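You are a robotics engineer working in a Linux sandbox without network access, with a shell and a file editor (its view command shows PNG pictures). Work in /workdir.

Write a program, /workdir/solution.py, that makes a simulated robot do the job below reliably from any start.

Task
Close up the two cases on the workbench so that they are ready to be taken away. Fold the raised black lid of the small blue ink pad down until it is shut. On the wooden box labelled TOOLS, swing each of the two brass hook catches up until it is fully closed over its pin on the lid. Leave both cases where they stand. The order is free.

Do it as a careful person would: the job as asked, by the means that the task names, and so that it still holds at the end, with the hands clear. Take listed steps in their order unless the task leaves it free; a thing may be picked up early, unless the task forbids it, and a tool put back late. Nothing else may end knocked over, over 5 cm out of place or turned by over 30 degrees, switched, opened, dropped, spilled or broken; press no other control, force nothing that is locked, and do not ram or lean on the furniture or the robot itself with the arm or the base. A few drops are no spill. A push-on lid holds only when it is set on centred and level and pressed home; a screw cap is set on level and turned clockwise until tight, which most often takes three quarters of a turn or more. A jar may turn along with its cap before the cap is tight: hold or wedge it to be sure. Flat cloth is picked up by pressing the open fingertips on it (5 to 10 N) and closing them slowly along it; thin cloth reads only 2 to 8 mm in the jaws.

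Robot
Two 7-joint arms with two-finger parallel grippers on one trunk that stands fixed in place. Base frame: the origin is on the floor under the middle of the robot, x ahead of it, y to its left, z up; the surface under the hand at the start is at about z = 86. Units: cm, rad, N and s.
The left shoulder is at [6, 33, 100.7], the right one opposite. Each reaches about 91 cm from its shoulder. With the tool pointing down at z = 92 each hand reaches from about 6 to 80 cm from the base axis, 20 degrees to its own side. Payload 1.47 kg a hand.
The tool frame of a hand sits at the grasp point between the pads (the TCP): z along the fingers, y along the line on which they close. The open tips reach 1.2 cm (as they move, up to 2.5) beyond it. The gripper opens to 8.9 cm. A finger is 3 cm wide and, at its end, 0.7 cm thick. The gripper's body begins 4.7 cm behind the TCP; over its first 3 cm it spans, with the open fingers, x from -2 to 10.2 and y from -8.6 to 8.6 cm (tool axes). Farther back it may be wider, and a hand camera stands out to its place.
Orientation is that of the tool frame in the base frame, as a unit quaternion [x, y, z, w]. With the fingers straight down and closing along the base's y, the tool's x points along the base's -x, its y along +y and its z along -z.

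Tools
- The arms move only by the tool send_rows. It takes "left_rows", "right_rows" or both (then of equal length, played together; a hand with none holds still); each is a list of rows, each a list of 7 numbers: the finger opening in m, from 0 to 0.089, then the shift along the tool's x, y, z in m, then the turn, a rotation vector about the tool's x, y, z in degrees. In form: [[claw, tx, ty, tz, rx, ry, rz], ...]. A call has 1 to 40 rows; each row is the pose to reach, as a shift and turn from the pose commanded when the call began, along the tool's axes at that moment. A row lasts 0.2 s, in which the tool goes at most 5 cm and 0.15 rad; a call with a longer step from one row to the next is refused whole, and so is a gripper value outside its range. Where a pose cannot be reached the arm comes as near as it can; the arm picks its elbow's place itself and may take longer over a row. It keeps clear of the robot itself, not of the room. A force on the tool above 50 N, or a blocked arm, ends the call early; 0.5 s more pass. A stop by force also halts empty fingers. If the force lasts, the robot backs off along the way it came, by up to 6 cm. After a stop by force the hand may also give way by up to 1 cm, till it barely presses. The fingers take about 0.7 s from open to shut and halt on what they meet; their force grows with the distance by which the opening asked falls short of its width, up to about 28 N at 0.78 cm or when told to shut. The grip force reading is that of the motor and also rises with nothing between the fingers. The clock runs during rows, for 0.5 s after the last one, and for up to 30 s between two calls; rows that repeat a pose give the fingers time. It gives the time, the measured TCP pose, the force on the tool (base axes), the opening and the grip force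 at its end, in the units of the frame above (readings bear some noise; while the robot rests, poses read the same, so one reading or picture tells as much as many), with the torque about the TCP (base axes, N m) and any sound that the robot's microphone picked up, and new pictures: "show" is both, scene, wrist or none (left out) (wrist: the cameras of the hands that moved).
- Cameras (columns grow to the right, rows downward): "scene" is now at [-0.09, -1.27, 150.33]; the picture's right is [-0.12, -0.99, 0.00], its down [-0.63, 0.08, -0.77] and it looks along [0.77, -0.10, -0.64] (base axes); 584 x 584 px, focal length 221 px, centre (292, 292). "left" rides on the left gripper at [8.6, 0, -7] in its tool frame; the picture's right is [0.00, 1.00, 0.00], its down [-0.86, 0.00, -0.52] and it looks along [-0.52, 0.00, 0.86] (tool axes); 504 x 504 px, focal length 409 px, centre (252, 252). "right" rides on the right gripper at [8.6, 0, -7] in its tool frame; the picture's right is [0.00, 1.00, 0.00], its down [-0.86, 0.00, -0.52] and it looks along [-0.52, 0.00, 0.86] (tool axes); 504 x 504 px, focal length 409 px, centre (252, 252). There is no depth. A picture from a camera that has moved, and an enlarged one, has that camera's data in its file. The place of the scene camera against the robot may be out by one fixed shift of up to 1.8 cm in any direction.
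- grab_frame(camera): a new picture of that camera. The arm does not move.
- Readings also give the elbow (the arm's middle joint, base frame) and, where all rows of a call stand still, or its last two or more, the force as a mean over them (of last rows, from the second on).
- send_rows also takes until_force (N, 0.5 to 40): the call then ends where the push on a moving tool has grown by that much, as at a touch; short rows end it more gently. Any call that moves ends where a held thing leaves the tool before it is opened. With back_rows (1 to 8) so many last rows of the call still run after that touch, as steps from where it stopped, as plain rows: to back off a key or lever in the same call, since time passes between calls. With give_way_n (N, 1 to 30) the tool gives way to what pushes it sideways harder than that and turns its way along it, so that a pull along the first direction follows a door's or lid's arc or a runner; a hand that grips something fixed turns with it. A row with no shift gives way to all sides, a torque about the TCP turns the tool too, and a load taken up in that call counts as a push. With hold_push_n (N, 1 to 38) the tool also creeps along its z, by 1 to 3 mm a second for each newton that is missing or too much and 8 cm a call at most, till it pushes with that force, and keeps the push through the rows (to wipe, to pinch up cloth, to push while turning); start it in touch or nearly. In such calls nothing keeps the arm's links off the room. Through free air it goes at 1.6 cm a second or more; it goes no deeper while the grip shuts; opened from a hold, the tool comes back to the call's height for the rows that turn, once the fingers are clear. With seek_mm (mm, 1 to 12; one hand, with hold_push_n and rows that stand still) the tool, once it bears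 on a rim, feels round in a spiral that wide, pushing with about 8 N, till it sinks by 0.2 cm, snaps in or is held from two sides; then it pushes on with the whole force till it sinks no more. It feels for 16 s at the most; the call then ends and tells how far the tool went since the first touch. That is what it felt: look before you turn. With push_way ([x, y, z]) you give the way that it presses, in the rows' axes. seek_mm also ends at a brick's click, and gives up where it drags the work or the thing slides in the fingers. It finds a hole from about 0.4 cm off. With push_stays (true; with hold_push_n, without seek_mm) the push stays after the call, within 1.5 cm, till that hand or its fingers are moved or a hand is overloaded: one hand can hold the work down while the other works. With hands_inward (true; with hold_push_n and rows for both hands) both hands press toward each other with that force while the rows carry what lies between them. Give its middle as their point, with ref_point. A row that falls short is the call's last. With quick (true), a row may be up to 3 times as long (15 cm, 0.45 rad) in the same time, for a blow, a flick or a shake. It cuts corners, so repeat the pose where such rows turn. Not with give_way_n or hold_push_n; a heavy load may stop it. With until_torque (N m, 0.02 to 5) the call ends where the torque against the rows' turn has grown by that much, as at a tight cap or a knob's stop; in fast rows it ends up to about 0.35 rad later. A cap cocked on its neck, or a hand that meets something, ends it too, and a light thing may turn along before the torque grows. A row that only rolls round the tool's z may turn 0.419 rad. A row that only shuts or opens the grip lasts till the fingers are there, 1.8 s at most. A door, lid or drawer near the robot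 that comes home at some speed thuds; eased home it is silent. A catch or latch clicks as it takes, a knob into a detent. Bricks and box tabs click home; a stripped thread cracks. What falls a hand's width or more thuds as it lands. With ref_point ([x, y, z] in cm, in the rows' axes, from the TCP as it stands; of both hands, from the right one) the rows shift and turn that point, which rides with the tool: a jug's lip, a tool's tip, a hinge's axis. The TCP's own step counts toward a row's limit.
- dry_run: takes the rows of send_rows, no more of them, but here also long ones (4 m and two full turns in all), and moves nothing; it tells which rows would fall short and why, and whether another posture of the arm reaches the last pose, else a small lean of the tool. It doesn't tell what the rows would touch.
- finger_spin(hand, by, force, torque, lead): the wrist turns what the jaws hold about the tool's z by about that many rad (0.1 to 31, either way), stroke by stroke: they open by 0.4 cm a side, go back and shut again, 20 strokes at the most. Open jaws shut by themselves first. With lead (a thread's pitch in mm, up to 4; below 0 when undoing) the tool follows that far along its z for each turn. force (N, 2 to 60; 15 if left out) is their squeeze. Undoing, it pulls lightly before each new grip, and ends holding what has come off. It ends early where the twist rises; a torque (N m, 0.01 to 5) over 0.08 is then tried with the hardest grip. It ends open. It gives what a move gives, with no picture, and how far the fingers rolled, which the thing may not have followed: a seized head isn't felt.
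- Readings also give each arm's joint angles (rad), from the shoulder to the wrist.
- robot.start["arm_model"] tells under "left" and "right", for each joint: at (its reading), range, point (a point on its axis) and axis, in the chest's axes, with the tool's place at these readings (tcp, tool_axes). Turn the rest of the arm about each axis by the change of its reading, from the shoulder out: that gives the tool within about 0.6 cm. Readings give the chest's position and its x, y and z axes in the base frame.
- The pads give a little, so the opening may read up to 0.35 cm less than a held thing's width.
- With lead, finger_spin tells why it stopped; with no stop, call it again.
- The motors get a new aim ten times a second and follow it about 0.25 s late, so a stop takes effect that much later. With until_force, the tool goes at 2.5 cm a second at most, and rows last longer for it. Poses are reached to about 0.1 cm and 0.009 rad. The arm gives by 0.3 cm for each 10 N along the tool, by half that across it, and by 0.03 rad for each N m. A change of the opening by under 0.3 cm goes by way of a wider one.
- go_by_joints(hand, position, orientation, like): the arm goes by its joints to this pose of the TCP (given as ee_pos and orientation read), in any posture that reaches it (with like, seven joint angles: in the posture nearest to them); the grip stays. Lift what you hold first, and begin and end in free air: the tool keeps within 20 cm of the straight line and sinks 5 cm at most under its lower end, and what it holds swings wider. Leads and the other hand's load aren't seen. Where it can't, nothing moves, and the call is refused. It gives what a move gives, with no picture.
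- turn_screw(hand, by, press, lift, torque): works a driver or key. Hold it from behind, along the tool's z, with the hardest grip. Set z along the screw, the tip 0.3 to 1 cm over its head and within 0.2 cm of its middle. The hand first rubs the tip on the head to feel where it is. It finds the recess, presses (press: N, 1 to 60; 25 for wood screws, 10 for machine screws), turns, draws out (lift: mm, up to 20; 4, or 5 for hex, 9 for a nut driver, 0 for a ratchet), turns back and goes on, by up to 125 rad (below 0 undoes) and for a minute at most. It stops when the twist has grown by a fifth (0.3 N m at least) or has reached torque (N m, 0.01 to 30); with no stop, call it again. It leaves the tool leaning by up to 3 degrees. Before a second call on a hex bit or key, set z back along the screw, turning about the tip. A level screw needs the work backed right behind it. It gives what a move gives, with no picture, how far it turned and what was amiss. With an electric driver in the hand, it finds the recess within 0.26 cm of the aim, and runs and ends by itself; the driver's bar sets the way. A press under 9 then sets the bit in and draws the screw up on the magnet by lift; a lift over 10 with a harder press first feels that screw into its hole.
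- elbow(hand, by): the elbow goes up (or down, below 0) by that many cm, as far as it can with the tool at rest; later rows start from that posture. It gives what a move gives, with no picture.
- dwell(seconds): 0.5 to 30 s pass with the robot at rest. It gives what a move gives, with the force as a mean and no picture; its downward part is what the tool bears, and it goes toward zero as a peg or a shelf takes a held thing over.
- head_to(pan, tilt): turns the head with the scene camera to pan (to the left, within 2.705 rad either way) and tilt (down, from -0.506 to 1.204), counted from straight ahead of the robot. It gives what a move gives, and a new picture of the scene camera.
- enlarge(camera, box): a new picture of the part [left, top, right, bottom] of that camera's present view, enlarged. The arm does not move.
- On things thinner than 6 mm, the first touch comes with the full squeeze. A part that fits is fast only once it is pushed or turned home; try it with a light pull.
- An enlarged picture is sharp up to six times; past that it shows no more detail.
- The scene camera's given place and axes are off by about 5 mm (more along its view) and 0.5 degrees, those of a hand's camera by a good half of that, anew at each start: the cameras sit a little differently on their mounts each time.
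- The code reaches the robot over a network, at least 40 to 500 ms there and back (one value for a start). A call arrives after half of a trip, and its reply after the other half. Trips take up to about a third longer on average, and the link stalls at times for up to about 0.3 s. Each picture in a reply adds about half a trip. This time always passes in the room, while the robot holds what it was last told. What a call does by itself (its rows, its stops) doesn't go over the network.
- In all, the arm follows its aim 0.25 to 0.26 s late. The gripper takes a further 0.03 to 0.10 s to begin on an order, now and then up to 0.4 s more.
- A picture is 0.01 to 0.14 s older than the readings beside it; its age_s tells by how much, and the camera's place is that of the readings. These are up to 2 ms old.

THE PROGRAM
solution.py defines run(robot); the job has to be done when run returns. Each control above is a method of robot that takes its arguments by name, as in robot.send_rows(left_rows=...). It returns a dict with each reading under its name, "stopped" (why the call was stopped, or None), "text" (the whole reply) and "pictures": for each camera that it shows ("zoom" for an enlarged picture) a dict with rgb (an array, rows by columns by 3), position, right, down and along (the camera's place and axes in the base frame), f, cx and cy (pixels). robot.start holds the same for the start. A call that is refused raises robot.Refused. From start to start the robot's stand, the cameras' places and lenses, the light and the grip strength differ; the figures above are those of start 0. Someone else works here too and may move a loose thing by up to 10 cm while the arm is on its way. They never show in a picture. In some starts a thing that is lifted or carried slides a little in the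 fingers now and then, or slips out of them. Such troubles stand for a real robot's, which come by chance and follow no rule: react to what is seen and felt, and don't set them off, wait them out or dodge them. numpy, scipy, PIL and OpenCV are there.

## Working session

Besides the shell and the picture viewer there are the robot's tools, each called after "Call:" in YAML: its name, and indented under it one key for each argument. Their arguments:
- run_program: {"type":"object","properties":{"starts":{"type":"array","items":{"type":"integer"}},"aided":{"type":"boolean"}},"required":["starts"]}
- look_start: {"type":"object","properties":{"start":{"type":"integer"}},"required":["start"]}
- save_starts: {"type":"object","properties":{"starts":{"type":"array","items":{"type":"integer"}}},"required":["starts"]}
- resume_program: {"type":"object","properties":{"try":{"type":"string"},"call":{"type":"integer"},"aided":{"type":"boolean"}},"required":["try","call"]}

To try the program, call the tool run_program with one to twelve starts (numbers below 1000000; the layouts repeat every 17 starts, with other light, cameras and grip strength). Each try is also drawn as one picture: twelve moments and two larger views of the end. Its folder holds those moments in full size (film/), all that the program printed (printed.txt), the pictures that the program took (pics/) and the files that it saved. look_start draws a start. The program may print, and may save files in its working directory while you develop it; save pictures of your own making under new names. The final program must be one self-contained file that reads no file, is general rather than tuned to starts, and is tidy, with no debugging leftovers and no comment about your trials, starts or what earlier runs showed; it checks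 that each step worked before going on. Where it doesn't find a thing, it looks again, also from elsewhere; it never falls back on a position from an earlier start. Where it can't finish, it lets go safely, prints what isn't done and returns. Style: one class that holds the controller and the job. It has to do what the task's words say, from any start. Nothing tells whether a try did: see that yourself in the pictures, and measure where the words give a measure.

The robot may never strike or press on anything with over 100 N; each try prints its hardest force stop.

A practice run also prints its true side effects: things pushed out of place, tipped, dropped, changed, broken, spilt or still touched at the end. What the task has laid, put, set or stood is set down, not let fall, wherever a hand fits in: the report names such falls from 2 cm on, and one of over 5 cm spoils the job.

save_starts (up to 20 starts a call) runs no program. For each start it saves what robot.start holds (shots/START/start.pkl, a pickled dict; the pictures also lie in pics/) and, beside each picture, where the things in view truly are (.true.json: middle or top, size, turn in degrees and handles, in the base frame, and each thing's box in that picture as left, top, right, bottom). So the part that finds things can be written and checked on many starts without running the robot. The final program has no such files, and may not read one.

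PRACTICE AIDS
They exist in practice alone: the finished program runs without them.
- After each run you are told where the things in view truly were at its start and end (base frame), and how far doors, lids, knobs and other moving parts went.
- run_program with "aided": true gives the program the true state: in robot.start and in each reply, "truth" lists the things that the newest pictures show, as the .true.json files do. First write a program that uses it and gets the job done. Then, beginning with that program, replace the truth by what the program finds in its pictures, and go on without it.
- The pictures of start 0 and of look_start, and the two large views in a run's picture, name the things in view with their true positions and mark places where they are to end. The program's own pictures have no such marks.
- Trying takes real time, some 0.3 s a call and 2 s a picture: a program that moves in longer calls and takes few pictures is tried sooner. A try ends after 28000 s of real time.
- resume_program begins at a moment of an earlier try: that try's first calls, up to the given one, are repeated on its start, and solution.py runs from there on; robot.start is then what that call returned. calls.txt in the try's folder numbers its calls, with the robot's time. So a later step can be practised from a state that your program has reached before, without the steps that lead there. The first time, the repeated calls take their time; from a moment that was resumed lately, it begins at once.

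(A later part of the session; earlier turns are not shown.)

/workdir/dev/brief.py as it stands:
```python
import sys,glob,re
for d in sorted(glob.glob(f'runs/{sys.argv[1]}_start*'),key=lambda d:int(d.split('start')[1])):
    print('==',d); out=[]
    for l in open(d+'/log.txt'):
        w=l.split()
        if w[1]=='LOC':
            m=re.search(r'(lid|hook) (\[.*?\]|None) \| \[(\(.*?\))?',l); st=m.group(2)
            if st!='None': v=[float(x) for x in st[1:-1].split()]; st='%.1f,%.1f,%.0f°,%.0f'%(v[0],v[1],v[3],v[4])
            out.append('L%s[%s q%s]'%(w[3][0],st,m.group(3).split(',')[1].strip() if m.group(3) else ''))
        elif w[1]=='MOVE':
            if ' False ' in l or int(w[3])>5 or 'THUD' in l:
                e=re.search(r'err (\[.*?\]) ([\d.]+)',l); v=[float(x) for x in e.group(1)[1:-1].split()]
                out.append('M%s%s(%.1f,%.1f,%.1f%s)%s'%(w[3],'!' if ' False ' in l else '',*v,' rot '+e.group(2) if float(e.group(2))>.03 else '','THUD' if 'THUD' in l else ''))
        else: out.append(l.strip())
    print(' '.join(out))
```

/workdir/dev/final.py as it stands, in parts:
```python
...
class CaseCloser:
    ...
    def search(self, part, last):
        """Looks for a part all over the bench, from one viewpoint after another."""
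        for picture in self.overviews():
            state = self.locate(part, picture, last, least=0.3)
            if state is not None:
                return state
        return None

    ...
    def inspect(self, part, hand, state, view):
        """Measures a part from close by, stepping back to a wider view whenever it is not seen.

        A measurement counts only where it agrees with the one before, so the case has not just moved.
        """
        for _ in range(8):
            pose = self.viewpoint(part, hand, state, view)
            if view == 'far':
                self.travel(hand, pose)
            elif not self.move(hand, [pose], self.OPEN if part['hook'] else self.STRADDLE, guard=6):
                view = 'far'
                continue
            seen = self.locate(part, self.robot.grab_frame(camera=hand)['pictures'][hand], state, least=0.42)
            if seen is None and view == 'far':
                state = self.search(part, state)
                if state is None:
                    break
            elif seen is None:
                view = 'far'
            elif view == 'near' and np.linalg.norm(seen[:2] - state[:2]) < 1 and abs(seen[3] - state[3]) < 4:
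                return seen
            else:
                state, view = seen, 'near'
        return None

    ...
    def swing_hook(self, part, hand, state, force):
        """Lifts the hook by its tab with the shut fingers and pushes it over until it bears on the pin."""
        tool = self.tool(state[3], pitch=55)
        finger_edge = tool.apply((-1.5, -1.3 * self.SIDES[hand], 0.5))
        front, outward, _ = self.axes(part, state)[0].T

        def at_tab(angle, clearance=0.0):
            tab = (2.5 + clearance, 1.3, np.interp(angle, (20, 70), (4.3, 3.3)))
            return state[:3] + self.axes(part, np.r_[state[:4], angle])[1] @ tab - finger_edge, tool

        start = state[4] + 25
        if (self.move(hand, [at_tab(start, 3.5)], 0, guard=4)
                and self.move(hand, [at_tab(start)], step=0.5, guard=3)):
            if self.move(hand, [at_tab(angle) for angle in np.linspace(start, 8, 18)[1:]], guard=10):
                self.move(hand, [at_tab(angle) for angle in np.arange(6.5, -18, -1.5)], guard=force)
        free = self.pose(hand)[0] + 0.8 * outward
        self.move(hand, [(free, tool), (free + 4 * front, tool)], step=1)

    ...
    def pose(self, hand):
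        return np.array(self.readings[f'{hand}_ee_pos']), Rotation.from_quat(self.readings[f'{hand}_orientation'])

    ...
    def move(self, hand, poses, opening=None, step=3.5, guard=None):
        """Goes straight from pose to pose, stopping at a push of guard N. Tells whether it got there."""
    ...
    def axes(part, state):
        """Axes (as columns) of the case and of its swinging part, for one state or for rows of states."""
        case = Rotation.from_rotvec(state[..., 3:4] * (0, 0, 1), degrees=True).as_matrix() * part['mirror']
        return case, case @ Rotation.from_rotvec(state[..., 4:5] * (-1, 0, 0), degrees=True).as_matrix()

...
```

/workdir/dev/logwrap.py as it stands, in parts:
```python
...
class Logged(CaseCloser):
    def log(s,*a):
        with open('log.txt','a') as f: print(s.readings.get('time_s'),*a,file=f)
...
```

View /workdir/runs/017_start25/film.png

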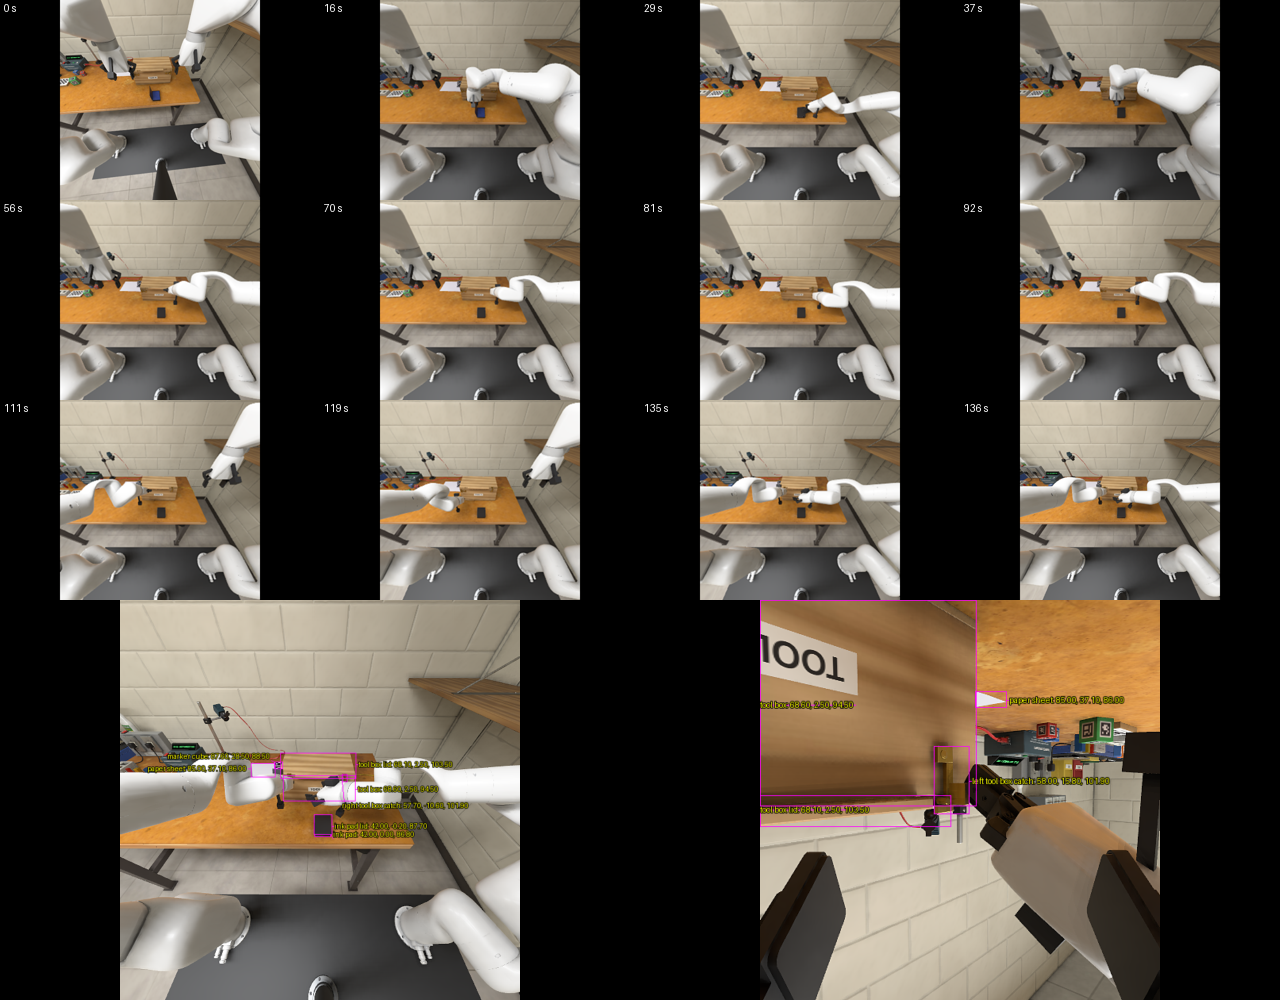

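View /workdir/runs/017_start25/pics/066_zoom.png

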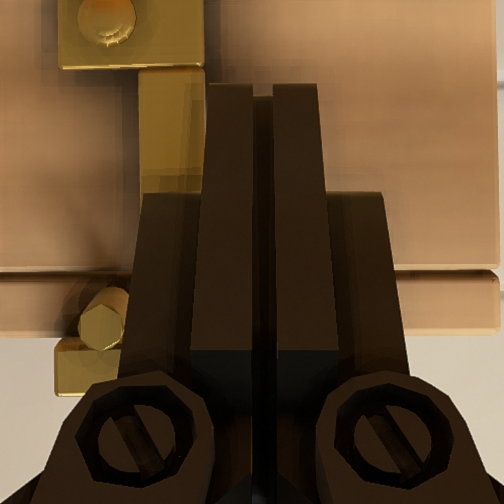

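View /workdir/runs/017_start25/pics/071_zoom.png

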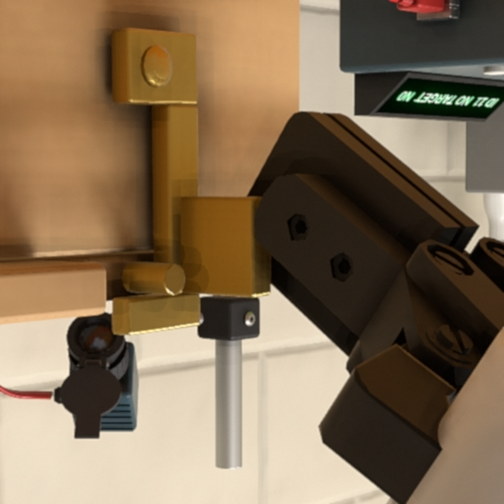

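```bash
cd /workdir; cat runs/017_start25/printed.txt; grep MOVE runs/016_start25/log.txt | cut -c1-220 | tail -32
```

```text
time_s: 127.3
left_ee_pos: [54.8, 17.22, 102.87]
left_orientation: [0.005, 0.887, 0.001, 0.462]
left_ft_force: [-0.5, 0.5, 0.1]
left_ft_torque: [0.0, 0.01, 0.03]
left_finger_gap: 0.01
left_grip_force: 22.2
left_joint angles: [0.077, -0.274, 0.178, 2.445, -1.422, 0.175, -1.548]
left_elbow: [3.1, 32.42, 130.43]
right_ee_pos: [36.1, -28.6, 122.37]
right_orientation: [0.0, 1.0, 0.001, -0.001]
right_ft_force: [0.8, -0.1, -0.3]
right_ft_torque: [0.02, 0.0, 0.0]
right_finger_gap: 8.88
right_grip_force: 0.1
right_joint angles: [1.477, -0.721, -0.656, 1.665, -0.464, 2.037, -2.41]
right_elbow: [7.92, -49.32, 125.68]
left joints allow a turn about the tool's z of: [1.396, -6.283]
chest position: [0.01, -0.01, 100.7]
chest axes: [[1.0, 0.0, 0.0], [0.0, 1.0, 0.0], [0.0, 0.0, 1.0]]
head pan, tilt: [0.0, 0.799]
stopped in row 8 (left hand): the force on the tool changed by as much as was asked; the com
258.5935970899677 246.36517688551936
73.2 MOVE right 17 {'guard': 10} True goal [ 54.55 -13.62 102.54] err [-0.14 -0.   -0.04] 0.004 F [0.0, -1.0, -0.1]  q [1.463, -0.428, -0.935, 2.407, -1.646, 0.646, -1.463] 
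74.5 MOVE right 17 {'guard': 3.5} False goal [ 54.53 -11.68 102.95] err [-0.06 -1.82 -0.4 ] 0.009 F [-1.7, -0.7, 0.4] stopped in row 3 (right hand): the force on the tool changed q [1.466, -0.426, -0.941, 2.4, -1.627, 0.
76.1 MOVE right 2 {'step': 1} True goal [ 50.48 -14.36 102.55] err [ 0.32 -0.04  0.11] 0.004 F [-0.3, 0.5, -0.1]  q [1.377, -0.56, -0.799, 2.522, -1.635, 0.742, -1.478] 
78.5 MOVE right 1 {'guard': 6} True goal [ 50.3  -11.99 106.4 ] err [-0.35  0.   -0.25] 0.007 F [-0.7, 0.9, -0.8]  q [1.452, -0.578, -0.749, 2.423, -1.377, 0.846, -1.669] 
83.9 MOVE right 1 {'guard': 4} True goal [ 51.12 -15.27 100.8 ] err [-0.21 -0.    0.1 ] 0.008 F [0.2, -0.2, -0.4]  q [1.356, -0.545, -0.831, 2.546, -1.691, 0.7, -1.435] 
86.1 MOVE right 1 {'step': 0.5, 'guard': 3} True goal [ 54.62 -15.2  100.8 ] err [0.29 0.1  0.15] 0.004 F [1.1, 0.0, 1.4]  q [1.429, -0.401, -0.974, 2.424, -1.721, 0.576, -1.417] 
90.1 MOVE right 17 {'guard': 10} True goal [ 54.59 -13.65 102.54] err [-0.03 -0.    0.02] 0.004 F [-0.5, -1.8, 0.4]  q [1.45, -0.419, -0.934, 2.403, -1.648, 0.627, -1.468] 
92.5 MOVE right 17 {'guard': 4.5} False goal [ 54.55 -11.71 102.95] err [ 0.13 -1.44 -0.17] 0.006 F [-0.7, -1.1, -0.8] stopped in row 9 (right hand): the force on the tool changed q [1.459, -0.401, -0.932, 2.388, -1.614,
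94.1 MOVE right 2 {'step': 1} True goal [ 50.7  -14.03 102.78] err [-0.09  0.01  0.04] 0.007 F [-0.5, -0.2, -0.1]  q [1.368, -0.553, -0.778, 2.52, -1.623, 0.744, -1.473] 
96.4 MOVE right 1 {'guard': 6} True goal [ 50.33 -12.05 106.4 ] err [-0.07  0.05  0.  ] 0.002 F [0.4, 0.1, -0.1]  q [1.442, -0.565, -0.747, 2.41, -1.36, 0.833, -1.686] 
101.0 MOVE right 1 {} True goal [ 36. -29. 122.] err [ 0.06 -0.12 -0.21] 0.008 F [0.5, 0.4, -0.4]  q [1.459, -0.744, -0.651, 1.695, -0.469, 2.025, -2.423] 
105.8 MOVE left 1 {} True goal [ 40.86   8.51 114.69] err [-0.09 -0.03  0.15] 0.005 F [-0.4, 0.4, 0.1]  q [0.702, -0.473, 0.07, 2.133, -0.367, 1.121, -2.271] 
116.0 MOVE left 1 {'guard': 6} True goal [ 50.2   16.05 106.4 ] err [ 0.09 -0.28 -0.06] 0.006 F [-0.2, -0.7, -0.1]  q [0.401, -0.459, 0.007, 2.525, -0.899, 0.387, -2.009] 
123.9 MOVE left 1 {'guard': 4} True goal [51.18 19.07 96.89] err [ 0.05  0.49 -0.04] 0.005 F [-0.1, 0.0, -0.2]  q [0.084, -0.283, 0.148, 2.543, -1.99, 0.166, -0.984] 
126.0 MOVE left 1 {'step': 0.5, 'guard': 3} True goal [54.67 19.05 96.89] err [ 0.08 -0.23  0.06] 0.005 F [-0.1, -0.1, -0.4]  q [0.08, -0.161, 0.154, 2.428, -1.972, 0.187, -1.016] 
130.1 MOVE left 17 {'guard': 10} True goal [ 54.67  17.75 102.54] err [-0.25 -0.2  -0.15] 0.005 F [0.3, 0.5, -0.7]  q [0.066, -0.279, 0.178, 2.459, -1.468, 0.157, -1.499] 
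131.2 MOVE left 17 {'guard': 3.5} False goal [ 54.65  15.81 102.95] err [-0.19  1.79 -0.55] 0.005 F [0.1, -0.5, 0.4] stopped in row 2 (left hand): the force on the tool changed  q [0.066, -0.279, 0.175, 2.457, -1.463, 0.
133.0 MOVE left 2 {'step': 1} True goal [ 50.47  18.43 102.4 ] err [-0.01 -0.06  0.19] 0.005 F [0.5, -0.4, 0.5]  q [0.105, -0.438, 0.145, 2.604, -1.361, 0.15, -1.599] 
135.3 MOVE left 1 {'guard': 6} True goal [ 50.42  16.09 106.4 ] err [ 0.15  0.18 -0.07] 0.003 F [0.4, -0.6, 0.8]  q [0.368, -0.459, 0.023, 2.529, -0.89, 0.37, -2.026] 
142.2 MOVE left 1 {'guard': 4} True goal [ 51.09  19.39 100.57] err [-0.25 -0.14 -0.11] 0.003 F [0.4, -0.6, -0.9]  q [-0.005, -0.389, 0.215, 2.583, -1.581, 0.11, -1.384] 
144.4 MOVE left 1 {'step': 0.5, 'guard': 3} True goal [ 54.59  19.37 100.57] err [ 0.21 -0.   -0.02] 0.004 F [-0.9, -0.8, 0.5]  q [-0.021, -0.244, 0.211, 2.445, -1.696, 0.12, -1.302] 
148.4 MOVE left 17 {'guard': 10} True goal [ 54.58  17.74 102.54] err [-0.13  0.07  0.09] 0.005 F [-0.4, 0.0, 0.2]  q [0.014, -0.29, 0.222, 2.461, -1.449, 0.148, -1.515] 
149.6 MOVE left 17 {'guard': 4.5} False goal [ 54.58  15.8  102.95] err [-0.02  1.79 -0.42] 0.004 F [-3.5, 1.9, 1.0] stopped in row 3 (left hand): the force on the tool changed  q [0.021, -0.283, 0.22, 2.459, -1.415, 0.1
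151.2 MOVE left 2 {'step': 1} True goal [ 50.56  18.41 102.53] err [-0.    0.13 -0.05] 0.008 F [-0.3, -0.6, 0.0]  q [0.059, -0.436, 0.18, 2.606, -1.335, 0.133, -1.614] 
153.7 MOVE left 1 {'guard': 6} True goal [ 50.35  16.07 106.4 ] err [ 0.09 -0.18  0.11] 0.008 F [-0.2, 0.0, -0.2]  q [0.342, -0.461, 0.058, 2.527, -0.881, 0.367, -2.025] 
160.8 MOVE left 1 {'guard': 4} True goal [ 51.14  19.37 100.47] err [ 0.    0.12 -0.02] 0.005 F [0.1, -1.4, -0.7]  q [-0.066, -0.384, 0.262, 2.574, -1.576, 0.091, -1.382] 
162.8 MOVE left 1 {'step': 0.5, 'guard': 3} True goal [ 54.64  19.37 100.47] err [-0.13 -0.13  0.08] 0.005 F [0.1, -0.6, 0.9]  q [-0.079, -0.258, 0.269, 2.454, -1.674, 0.115, -1.304] 
166.8 MOVE left 17 {'guard': 10} True goal [ 54.64  17.71 102.54] err [ 0.15  0.01 -0.07] 0.006 F [-0.1, -0.1, 1.1]  q [-0.047, -0.278, 0.274, 2.45, -1.456, 0.131, -1.501] 
169.4 MOVE left 17 {'guard': 5.5} False goal [ 54.65  15.78 102.95] err [-0.03  1.34 -0.17] 0.008 F [0.6, 0.9, 0.0] stopped in row 10 (left hand): the force on the tool changed q [-0.021, -0.284, 0.274, 2.456, -1.363, 0.
171.0 MOVE left 2 {'step': 1} True goal [ 50.62  17.91 102.78] err [ 0.05  0.19 -0.1 ] 0.009 F [0.5, 0.6, -0.4]  q [0.016, -0.438, 0.236, 2.599, -1.318, 0.134, -1.616] 
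173.3 MOVE left 1 {'guard': 6} True goal [ 50.41  16.02 106.4 ] err [-0.08 -0.1  -0.14] 0.003 F [0.0, 0.4, 0.4]  q [0.312, -0.463, 0.084, 2.534, -0.852, 0.36, -2.037] 
180.6 MOVE left 1 {} True goal [ 36.  29. 122.] err [-0.05 -0.21  0.27] 0.007 F [0.3, 0.3, 0.3]  q [0.625, -0.478, -0.298, 1.712, -0.14, 1.881, -2.824] 
```

```bash
cd /workdir; cp dev/final.py dev/final_v1.py
python3 - <<'EOF'
s=open('dev/final.py').read()
old=s[s.index("        def at_tab(angle, clearance=0.0):"):s.index("        free = self.pose(hand)[0] + 0.8 * outward")]
new='''        def at_tab(angle, off_face):
            tab = (off_face, 1.3, np.interp(angle, (20, 70), (4.3, 3.3)))
            return state[:3] + self.axes(part, np.r_[state[:4], angle])[1] @ tab - finger_edge, tool

        start = state[4] + 25
        if self.move(hand, [at_tab(start, 5.5)], 0, guard=4):
            # A light touch on the face of the box tells its distance better than the camera does.
            self.move(hand, [at_tab(start, 0)], step=0.15, guard=3)
            touch = (self.pose(hand)[0] + finger_edge - state[:3]) @ front
            lift = [at_tab(angle, touch + self.CLEAR(touch)) for angle in np.linspace(start, 8, 18)]
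            push = [at_tab(angle, touch + self.clear) for angle in np.arange(6.5, -18, -1.5)]
            if 0.3 < touch < 2.8 and self.move(hand, lift, guard=10):
                self.move(hand, push, guard=force)
'''
open('dev/sweep.py','w').write(s.replace(old,new))
EOF
cat dev/sweep.py dev/logwrap.py > solution.py
cat >> solution.py <<'EOF'
class Sweep(Logged):
    ATTEMPTS=1
    clear=None
    def CLEAR(s,touch):
        if s.clear is None or s.t0!=touch:
            s.t0=touch; s.clear=float(np.random.default_rng().choice([0.25,0.45,0.65,0.9,1.2,1.5])); s.log('TOUCH %.2f CLEAR %.2f'%(touch,s.clear))
        return s.clear
    def fold_lid(s,*a): s.ATTEMPTS=1; return super().fold_lid(*a)
def run(robot):
    Sweep(robot).run()
EOF
```

```text
(no output)
```

Call:
run_program:
  starts: [24,25,26,30,32,33,34,27]

```text
start 24: the program ran to its end; ended at 158 s after 43 calls; force stops 0; side effects: none; picture: runs/018_start24/film.png
truly, at the start (base frame, cm): ink pad lid middle [42.0, 9.5, 91.5], turned to 100.2 degrees (shut 0.0, open 150.0); left tool box catch middle [57.7, 22.1, 99.6], turned to 70.0 degrees (shut 0.0, open 70.0); right tool box catch middle [57.7, -8.1, 99.6], turned to 70.0 degrees (shut 0.0, open 70.0); ink pad middle [42.0, 5.0, 86.8], turned 0.0 degrees; tool box lid middle [67.9, 7.0, 103.5], turned to -0.0 degrees (shut 0.0, open 105.0); tool box middle [68.4, 7.0, 94.5], turned -90.0 degrees
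truly, at the end (base frame, cm): ink pad lid middle [42.0, 4.9, 87.7], turned to -0.0 degrees (shut 0.0, open 150.0); left tool box catch middle [57.7, 20.2, 101.9], turned to 0.0 degrees (shut 0.0, open 70.0); right tool box catch middle [57.7, -6.2, 101.9], turned to 0.0 degrees (shut 0.0, open 70.0); tool box lid middle [67.9, 7.0, 103.5], turned to -0.0 degrees (shut 0.0, open 105.0); ink pad middle [42.0, 5.1, 86.8], turned 0.0 degrees
truly, parts that move: ink pad lid turns from 0 (shut) to 150 (open) degrees: 100.2 at the start, -0 to 100.2 on the way, -0 at the end; left tool box catch turns from 0 (shut) to 70 (open) degrees: 70 at the start, -0 to 70 on the way, 0 at the end; right tool box catch turns from 0 (shut) to 70 (open) degrees: 70 at the start, -0 to 70 on the way, 0 at the end; tool box lid turns from 0 (shut) to 105 (open) degrees: -0 at the start, -0 to -0 on the way, -0 at the end
ink pad lid: shut
right hook: shut
left hook: shut

start 25: the program ran to its end; ended at 132 s after 43 calls; force stops 0; side effects: none; picture: runs/018_start25/film.png
truly, at the start (base frame, cm): ink pad lid middle [42.0, 4.5, 91.5], turned to 100.2 degrees (shut 0.0, open 150.0); left tool box catch middle [57.7, 17.0, 99.6], turned to 70.0 degrees (shut 0.0, open 70.0); right tool box catch middle [57.7, -13.1, 99.6], turned to 70.0 degrees (shut 0.0, open 70.0); ink pad middle [42.0, 0.0, 86.8], turned 0.0 degrees; tool box lid middle [67.9, 2.0, 103.5], turned to -0.0 degrees (shut 0.0, open 105.0); tool box middle [68.4, 2.0, 94.5], turned -90.0 degrees
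truly, at the end (base frame, cm): ink pad lid middle [42.0, -0.3, 87.7], turned to -0.0 degrees (shut 0.0, open 150.0); left tool box catch middle [57.7, 15.1, 101.9], turned to 0.0 degrees (shut 0.0, open 70.0); right tool box catch middle [57.8, -12.0, 101.6], turned to 18.5 degrees (shut 0.0, open 70.0)
truly, parts that move: ink pad lid turns from 0 (shut) to 150 (open) degrees: 100.2 at the start, -0 to 100.2 on the way, -0 at the end; left tool box catch turns from 0 (shut) to 70 (open) degrees: 70 at the start, -0 to 70 on the way, 0 at the end; right tool box catch turns from 0 (shut) to 70 (open) degrees: 70 at the start, 14.7 to 70 on the way, 18.5 at the end; tool box lid turns from 0 (shut) to 105 (open) degrees: -0 at the start, -0 to -0 on the way, -0 at the end
ink pad lid: shut
NOT DONE: right hook: still 17 degrees open
left hook: shut

start 26: the program ran to its end; ended at 153 s after 43 calls; force stops 0; side effects: none; picture: runs/018_start26/film.png
truly, at the start (base frame, cm): ink pad lid middle [42.0, 9.5, 91.5], turned to 100.2 degrees (shut 0.0, open 150.0); left tool box catch middle [57.7, 22.0, 99.6], turned to 70.0 degrees (shut 0.0, open 70.0); right tool box catch middle [57.7, -8.1, 99.6], turned to 70.0 degrees (shut 0.0, open 70.0); ink pad middle [42.0, 5.0, 86.8], turned 0.0 degrees; tool box lid middle [67.9, 7.0, 103.5], turned to -0.0 degrees (shut 0.0, open 105.0); tool box middle [68.4, 7.0, 94.5], turned -90.0 degrees
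truly, at the end (base frame, cm): ink pad lid middle [42.0, 4.9, 87.7], turned to -0.0 degrees (shut 0.0, open 150.0); left tool box catch middle [57.7, 20.2, 101.9], turned to 0.0 degrees (shut 0.0, open 70.0); right tool box catch middle [57.7, -6.2, 101.9], turned to 0.0 degrees (shut 0.0, open 70.0); tool box lid middle [67.9, 7.0, 103.5], turned to -0.0 degrees (shut 0.0, open 105.0); ink pad middle [42.0, 5.2, 86.8], turned 0.0 degrees
truly, parts that move: ink pad lid turns from 0 (shut) to 150 (open) degrees: 100.2 at the start, -0 to 100.2 on the way, -0 at the end; left tool box catch turns from 0 (shut) to 70 (open) degrees: 70 at the start, -0 to 70 on the way, 0 at the end; right tool box catch turns from 0 (shut) to 70 (open) degrees: 70 at the start, -0 to 70 on the way, 0 at the end; tool box lid turns from 0 (shut) to 105 (open) degrees: -0 at the start, -0 to -0 on the way, -0 at the end
ink pad lid: shut
right hook: shut
left hook: shut

start 30: the program ran to its end; ended at 136 s after 43 calls; force stops 0; side effects: none; picture: runs/018_start30/film.png
truly, at the start (base frame, cm): ink pad lid middle [42.0, 9.5, 91.5], turned to 100.2 degrees (shut 0.0, open 150.0); left tool box catch middle [57.7, 22.0, 99.6], turned to 70.0 degrees (shut 0.0, open 70.0); right tool box catch middle [57.7, -8.1, 99.6], turned to 70.0 degrees (shut 0.0, open 70.0); ink pad middle [42.0, 5.0, 86.8], turned 0.0 degrees; tool box lid middle [67.9, 7.0, 103.5], turned to -0.0 degrees (shut 0.0, open 105.0)
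truly, at the end (base frame, cm): ink pad lid middle [42.0, 4.8, 87.7], turned to -0.0 degrees (shut 0.0, open 150.0); left tool box catch middle [57.7, 20.2, 101.9], turned to 0.0 degrees (shut 0.0, open 70.0); right tool box catch middle [57.7, -6.2, 101.9], turned to 0.0 degrees (shut 0.0, open 70.0); tool box lid middle [67.9, 7.0, 103.5], turned to -0.0 degrees (shut 0.0, open 105.0); ink pad middle [42.0, 5.1, 86.8], turned 0.0 degrees
truly, parts that move: ink pad lid turns from 0 (shut) to 150 (open) degrees: 100.2 at the start, -0 to 100.2 on the way, -0 at the end; left tool box catch turns from 0 (shut) to 70 (open) degrees: 70 at the start, -0 to 70 on the way, 0 at the end; right tool box catch turns from 0 (shut) to 70 (open) degrees: 70 at the start, -0 to 70 on the way, 0 at the end; tool box lid turns from 0 (shut) to 105 (open) degrees: -0 at the start, -0 to -0 on the way, -0 at the end
ink pad lid: shut
right hook: shut
left hook: shut

start 32: the program ran to its end; ended at 154 s after 43 calls; force stops 0; side effects: none; picture: runs/018_start32/film.png
truly, at the start (base frame, cm): ink pad lid middle [42.0, 4.5, 91.5], turned to 100.2 degrees (shut 0.0, open 150.0); left tool box catch middle [57.7, 17.1, 99.6], turned to 70.0 degrees (shut 0.0, open 70.0); right tool box catch middle [57.7, -13.1, 99.6], turned to 70.0 degrees (shut 0.0, open 70.0); tool box lid middle [67.9, 2.0, 103.5], turned to -0.0 degrees (shut 0.0, open 105.0); ink pad middle [42.0, 0.0, 86.8], turned 0.0 degrees
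truly, at the end (base frame, cm): ink pad lid middle [42.0, -0.2, 87.7], turned to -0.0 degrees (shut 0.0, open 150.0); left tool box catch middle [57.7, 15.2, 101.9], turned to 0.0 degrees (shut 0.0, open 70.0); right tool box catch middle [57.7, -11.2, 101.9], turned to 0.0 degrees (shut 0.0, open 70.0)
truly, parts that move: ink pad lid turns from 0 (shut) to 150 (open) degrees: 100.2 at the start, -0 to 100.2 on the way, -0 at the end; left tool box catch turns from 0 (shut) to 70 (open) degrees: 70 at the start, -0 to 70 on the way, 0 at the end; right tool box catch turns from 0 (shut) to 70 (open) degrees: 70 at the start, -0 to 70 on the way, 0 at the end; tool box lid turns from 0 (shut) to 105 (open) degrees: -0 at the start, -0 to -0 on the way, -0 at the end
ink pad lid: shut
right hook: shut
left hook: shut

start 33: the program ran to its end; ended at 143 s after 43 calls; force stops 0; side effects: none; picture: runs/018_start33/film.png
truly, at the start (base frame, cm): ink pad lid middle [42.0, 4.5, 91.5], turned to 100.2 degrees (shut 0.0, open 150.0); left tool box catch middle [57.7, 17.1, 99.6], turned to 70.0 degrees (shut 0.0, open 70.0); right tool box catch middle [57.7, -13.1, 99.6], turned to 70.0 degrees (shut 0.0, open 70.0); ink pad middle [42.0, 0.0, 86.8], turned 0.0 degrees; tool box lid middle [67.9, 2.0, 103.5], turned to -0.0 degrees (shut 0.0, open 105.0)
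truly, at the end (base frame, cm): ink pad lid middle [41.9, -0.1, 87.7], turned to -0.0 degrees (shut 0.0, open 150.0); left tool box catch middle [57.7, 15.2, 101.9], turned to 0.0 degrees (shut 0.0, open 70.0); right tool box catch middle [57.7, -11.2, 101.9], turned to 0.0 degrees (shut 0.0, open 70.0)
truly, parts that move: ink pad lid turns from 0 (shut) to 150 (open) degrees: 100.2 at the start, -0 to 100.2 on the way, -0 at the end; left tool box catch turns from 0 (shut) to 70 (open) degrees: 70 at the start, -0 to 70 on the way, 0 at the end; right tool box catch turns from 0 (shut) to 70 (open) degrees: 70 at the start, -0 to 70 on the way, 0 at the end; tool box lid turns from 0 (shut) to 105 (open) degrees: -0 at the start, -0 to -0 on the way, -0 at the end
ink pad lid: shut
right hook: shut
left hook: shut

start 34: the program ran to its end; ended at 144 s after 43 calls; force stops 0; side effects: none; picture: runs/018_start34/film.png
truly, at the start (base frame, cm): ink pad lid middle [42.0, -0.5, 91.5], turned to 100.2 degrees (shut 0.0, open 150.0); left tool box catch middle [57.7, 12.1, 99.6], turned to 70.0 degrees (shut 0.0, open 70.0); right tool box catch middle [57.7, -18.1, 99.6], turned to 70.0 degrees (shut 0.0, open 70.0); ink pad middle [42.0, -5.0, 86.8], turned 0.0 degrees; tool box lid middle [67.9, -3.0, 103.5], turned to -0.0 degrees (shut 0.0, open 105.0)
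truly, at the end (base frame, cm): ink pad lid middle [42.0, -4.9, 87.7], turned to -0.0 degrees (shut 0.0, open 150.0); left tool box catch middle [57.7, 10.2, 101.9], turned to 0.0 degrees (shut 0.0, open 70.0); right tool box catch middle [57.7, -16.2, 101.9], turned to 0.0 degrees (shut 0.0, open 70.0); ink pad middle [42.0, -4.7, 86.8], turned 0.0 degrees
truly, parts that move: ink pad lid turns from 0 (shut) to 150 (open) degrees: 100.2 at the start, -0 to 100.2 on the way, -0 at the end; left tool box catch turns from 0 (shut) to 70 (open) degrees: 70 at the start, -0 to 70 on the way, 0 at the end; right tool box catch turns from 0 (shut) to 70 (open) degrees: 70 at the start, -0 to 70 on the way, 0 at the end; tool box lid turns from 0 (shut) to 105 (open) degrees: -0 at the start, -0 to -0 on the way, -0 at the end
ink pad lid: shut
right hook: shut
left hook: shut

start 27: the program ran to its end; ended at 138 s after 43 calls; force stops 0; side effects: none; picture: runs/018_start27/film.png
truly, at the start (base frame, cm): ink pad lid middle [42.0, 4.5, 91.5], turned to 100.2 degrees (shut 0.0, open 150.0); left tool box catch middle [57.7, 17.0, 99.6], turned to 70.0 degrees (shut 0.0, open 70.0); right tool box catch middle [57.7, -13.1, 99.6], turned to 70.0 degrees (shut 0.0, open 70.0); ink pad middle [42.0, 0.0, 86.8], turned 0.0 degrees; tool box lid middle [67.9, 2.0, 103.5], turned to -0.0 degrees (shut 0.0, open 105.0); tool box middle [68.4, 2.0, 94.5], turned -90.0 degrees
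truly, at the end (base frame, cm): ink pad lid middle [42.0, -0.1, 87.7], turned to -0.0 degrees (shut 0.0, open 150.0); left tool box catch middle [57.7, 15.2, 101.9], turned to 0.0 degrees (shut 0.0, open 70.0); right tool box catch middle [57.8, -11.2, 101.9], turned to 0.0 degrees (shut 0.0, open 70.0)
truly, parts that move: ink pad lid turns from 0 (shut) to 150 (open) degrees: 100.2 at the start, -0 to 100.2 on the way, -0 at the end; left tool box catch turns from 0 (shut) to 70 (open) degrees: 70 at the start, -0 to 70 on the way, 0 at the end; right tool box catch turns from 0 (shut) to 70 (open) degrees: 70 at the start, -0 to 70 on the way, 0 at the end; tool box lid turns from 0 (shut) to 105 (open) degrees: -0 at the start, -0 to -0 on the way, -0 at the end
ink pad lid: shut
right hook: shut
left hook: shut
```

```bash
cd /workdir; python3 dev/brief.py 018 | sed -e 's/L[ilr]\[[^]]*\] //g' | cut -c1-400; grep -A4 TOUCH runs/018_start25/log.txt | cut -c1-200
```

```text
== runs/018_start24
M37(0.1,0.1,0.0) M1!(-1.1,-0.0,-0.0) 89.3 TOUCH 1.11 CLEAR 0.45 M18(-0.0,0.1,-0.0) M17!(0.1,-1.1,-0.1) M1!(-1.5,0.0,0.1) 139.2 TOUCH 1.48 CLEAR 0.65 M18(0.0,-0.0,-0.2) M17!(0.0,1.2,-0.0) Ll[58.2,19.7,-1°,-1 q0.59]
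== runs/018_start25
M37!(-0.1,1.7,1.0) M1(0.0,0.1,0.0)THUD M1!(-1.4,-0.2,-0.0) 70.6 TOUCH 1.45 CLEAR 0.90 M18(-0.2,0.0,0.0) M17!(-0.1,-1.9,-0.4) M1!(-1.6,0.1,0.0) 114.6 TOUCH 1.60 CLEAR 0.65 M18(-0.1,-0.0,-0.0) M17!(0.1,1.3,-0.3) Ll[58.3,14.5,-0°,-0 q0.59]
== runs/018_start26
M37(-0.0,-0.1,-0.0)THUD M1!(-1.8,0.0,-0.0) 85.4 TOUCH 1.77 CLEAR 0.65 M18(0.1,0.1,0.1) M17!(0.0,-1.4,-0.3) M1!(-1.4,-0.0,0.2) 133.8 TOUCH 1.44 CLEAR 0.65 M18(0.0,-0.0,0.0) M17!(0.1,1.2,-0.2) Ll[58.2,19.6,-0°,-1 q0.59]
== runs/018_start27
M37(0.0,0.2,0.0)THUD M1!(-1.6,0.1,0.1) 75.7 TOUCH 1.63 CLEAR 0.45 M18(0.0,-0.1,-0.0) M17!(-0.0,-1.4,-0.2) M1!(-1.4,0.1,0.1) 121.1 TOUCH 1.40 CLEAR 1.20 M18(0.0,-0.1,0.1) M17!(0.0,0.6,-0.1) Ll[58.2,14.6,-1°,-0 q0.62]
== runs/018_start30
M37(-0.0,-0.1,0.1)THUD M1!(-1.9,-0.2,0.0) 75.2 TOUCH 1.89 CLEAR 0.65 M18(0.0,0.1,-0.1) M17!(-0.0,-1.0,0.0) M1!(-2.4,-0.1,0.1) 118.4 TOUCH 2.37 CLEAR 1.50 M18(-0.0,0.1,0.2) M17!(-0.0,0.5,-0.2) Ll[59.2,19.7,0°,0 q0.56]
== runs/018_start32
M37!(0.0,1.7,1.2) M1(-0.1,-0.1,-0.0)THUD M1!(-1.2,0.1,0.2) 83.0 TOUCH 1.21 CLEAR 1.20 M18(-0.1,-0.1,0.0) M17!(0.1,-0.9,0.0) M1!(-1.5,-0.0,0.0) 135.6 TOUCH 1.49 CLEAR 0.25 M18(-0.1,-0.0,0.1) M17!(-0.1,1.3,-0.3) Ll[58.2,14.6,0°,-0 q0.61]
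== runs/018_start33
M37(0.0,0.1,-0.1)THUD M1!(-1.8,-0.1,-0.1) 75.5 TOUCH 1.83 CLEAR 1.50 M18(0.1,-0.1,0.1) M17!(-0.2,-0.6,-0.1) M1!(-2.2,-0.0,-0.1) 125.1 TOUCH 2.25 CLEAR 0.90 M18(-0.1,0.1,0.0) M17!(0.1,1.7,-0.4) Ll[59.0,14.1,-0°,-0 q0.55]
== runs/018_start34
M37(0.1,-0.0,0.0)THUD M1!(-1.8,-0.0,-0.0) 77.6 TOUCH 1.83 CLEAR 0.90 M18(0.1,0.1,0.1) M17!(-0.1,-1.5,-0.3) M1!(-1.9,-0.1,-0.0) 125.3 TOUCH 1.85 CLEAR 0.45 M18(0.1,0.0,-0.1) M17!(0.0,1.2,-0.1) Ll[58.6,9.7,0°,0 q0.63]
70.6 TOUCH 1.45 CLEAR 0.90
75.0 MOVE right 18 {'guard': 10} True goal [ 54.66 -13.64 102.54] err [-0.17  0.04  0.  ] 0.003 F [-3.2, -1.6, 0.1]  q [1.497, -0.443, -0.963, 2.403, -1.648, 0.665, -1.47] 
76.1 MOVE right 17 {'guard': 3.5} False goal [ 54.62 -11.7  102.95] err [-0.08 -1.85 -0.37] 0.009 F [-3.7, 0.5, 0.7] stopped in row 3 (right hand): the force on the tool changed q [1.497, -0.443, -0.9
77.9 MOVE right 2 {'step': 1} True goal [ 50.55 -14.41 102.58] err [ 0.42 -0.04 -0.17] 0.001 F [-0.8, 0.2, -0.5]  q [1.403, -0.569, -0.827, 2.52, -1.648, 0.75, -1.477] 
80.4 MOVE right 1 {'guard': 6} True goal [ 50.25 -12.03 106.4 ] err [-0.33  0.05 -0.06] 0.007 F [-0.1, 0.4, 0.3]  q [1.473, -0.588, -0.757, 2.419, -1.382, 0.869, -1.662] 
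--
114.6 TOUCH 1.60 CLEAR 0.65
118.9 MOVE left 18 {'guard': 10} True goal [ 54.91  17.68 102.54] err [-0.11 -0.   -0.03] 0.004 F [1.0, 0.2, -0.5]  q [0.117, -0.269, 0.129, 2.449, -1.447, 0.175, -1.527] 
121.2 MOVE left 17 {'guard': 3.5} False goal [ 54.91  15.74 102.95] err [ 0.09  1.31 -0.28] 0.009 F [-0.4, 0.6, 0.8] stopped in row 9 (left hand): the force on the tool changed  q [0.126, -0.258, 0.14
122.8 MOVE left 2 {'step': 1} True goal [ 51.    17.86 102.67] err [0.01 0.06 0.07] 0.006 F [0.3, -0.8, -0.6]  q [0.141, -0.412, 0.127, 2.576, -1.395, 0.182, -1.559] 
125.1 MOVE left 1 {'guard': 6} True goal [ 50.42  16.   106.4 ] err [ 0.31 -0.05  0.05] 0.001 F [0.2, -0.3, -0.1]  q [0.386, -0.449, 0.012, 2.517, -0.908, 0.379, -2.004] 
```

```bash
cd /workdir
python3 - <<'EOF'
s=open('dev/final.py').read()
old=s[s.index("        def at_tab(angle, clearance=0.0):"):s.index("        free = self.pose(hand)[0] + 0.8 * outward")]
new='''        def at_tab(angle, off_face):
            tab = (off_face, 1.3, np.interp(angle, (20, 70), (4.3, 3.3)))
            return state[:3] + self.axes(part, np.r_[state[:4], angle])[1] @ tab - finger_edge, tool

        start = state[4] + 25
        if self.move(hand, [at_tab(start, 5.5)], 0, guard=4):
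            # The fingertips feel for the box and stay just off it, so the tab bears on the finger's flat back.
            self.move(hand, [at_tab(start, 0)], step=0.15, guard=3)
            touch = (self.pose(hand)[0] + finger_edge - state[:3]) @ front
            lift, push = ([at_tab(angle, touch + 0.45) for angle in angles]
                          for angles in (np.linspace(start, 8, 18), np.arange(6.5, -18, -1.5)))
            if 0.3 < touch < 3 and self.move(hand, lift, guard=10):
                self.move(hand, push, guard=force)
'''
s=s.replace(old,new)
s=s.replace('''        A measurement counts only where it agrees with the one before, so the case has not just moved.
        """
        for _ in range(8):
''','''        A measurement counts only where it agrees with the one before, so the case has not just moved.
        Each further look asks for less of the outline, to allow for a dim or blurred camera.
        """
        for least in np.linspace(0.44, 0.24, 10):
''')
s=s.replace("['pictures'][hand], state, least=0.42)","['pictures'][hand], state, least)")
s=s.replace("last, least=0.3)","last, least=0.24)")
open('dev/final.py','w').write(s)
EOF
diff dev/final_v1.py dev/final.py
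cat > dev/disturb.py <<'EOF'

class Disturb(Logged):
    """dev: pretend that a case was moved after the overview / far view / near view"""
    rng=np.random.default_rng()
    def shift(s,state):
        a=s.rng.uniform(0,2*np.pi); r=s.rng.uniform(2,10)
        d=np.array([r*np.cos(a),r*np.sin(a),0,s.rng.uniform(-8,8),0]); s.log('SHIFT',s.stage,d.round(1)); return state+d
    def close(s,part):
        s.stage=int(s.rng.choice(STAGES)); s.k=0; return super().close(part)
    def locate(s,part,*a,**k):
        r=super().locate(part,*a,**k); s.k+=1
        return s.shift(r) if r is not None and s.k==s.stage and s.stage<3 else r
    def inspect(s,part,hand,state,view):
        r=super().inspect(part,hand,state,view)
        if s.stage==3 and r is not None: r=s.shift(r); s.stage=0
        return r
def run(robot):
    Disturb(robot).run()
EOF
(cat dev/final.py dev/logwrap.py; echo "STAGES=[1,2]"; cat dev/disturb.py) > solution.py; python3 -m py_compile solution.py
```

```text
92c92
<             state = self.locate(part, picture, last, least=0.3)
---
>             state = self.locate(part, picture, last, least=0.24)
112a113
>         Each further look asks for less of the outline, to allow for a dim or blurred camera.
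114c115
<         for _ in range(8):
---
>         for least in np.linspace(0.44, 0.24, 10):
121c122
<             seen = self.locate(part, self.robot.grab_frame(camera=hand)['pictures'][hand], state, least=0.42)
---
>             seen = self.locate(part, self.robot.grab_frame(camera=hand)['pictures'][hand], state, least)
181,182c182,183
<         def at_tab(angle, clearance=0.0):
<             tab = (2.5 + clearance, 1.3, np.interp(angle, (20, 70), (4.3, 3.3)))
---
>         def at_tab(angle, off_face):
>             tab = (off_face, 1.3, np.interp(angle, (20, 70), (4.3, 3.3)))
186,189c187,194
<         if (self.move(hand, [at_tab(start, 3.5)], 0, guard=4)
<                 and self.move(hand, [at_tab(start)], step=0.5, guard=3)):
<             if self.move(hand, [at_tab(angle) for angle in np.linspace(start, 8, 18)[1:]], guard=10):
<                 self.move(hand, [at_tab(angle) for angle in np.arange(6.5, -18, -1.5)], guard=force)
---
>         if self.move(hand, [at_tab(start, 5.5)], 0, guard=4):
>             # The fingertips feel for the box and stay just off it, so the tab bears on the finger's flat back.
>             self.move(hand, [at_tab(start, 0)], step=0.15, guard=3)
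>             touch = (self.pose(hand)[0] + finger_edge - state[:3]) @ front
>             lift, push = ([at_tab(angle, touch + 0.45) for angle in angles]
>                           for angles in (np.linspace(start, 8, 18), np.arange(6.5, -18, -1.5)))
>             if 0.3 < touch < 3 and self.move(hand, lift, guard=10):
>                 self.move(hand, push, guard=force)
```

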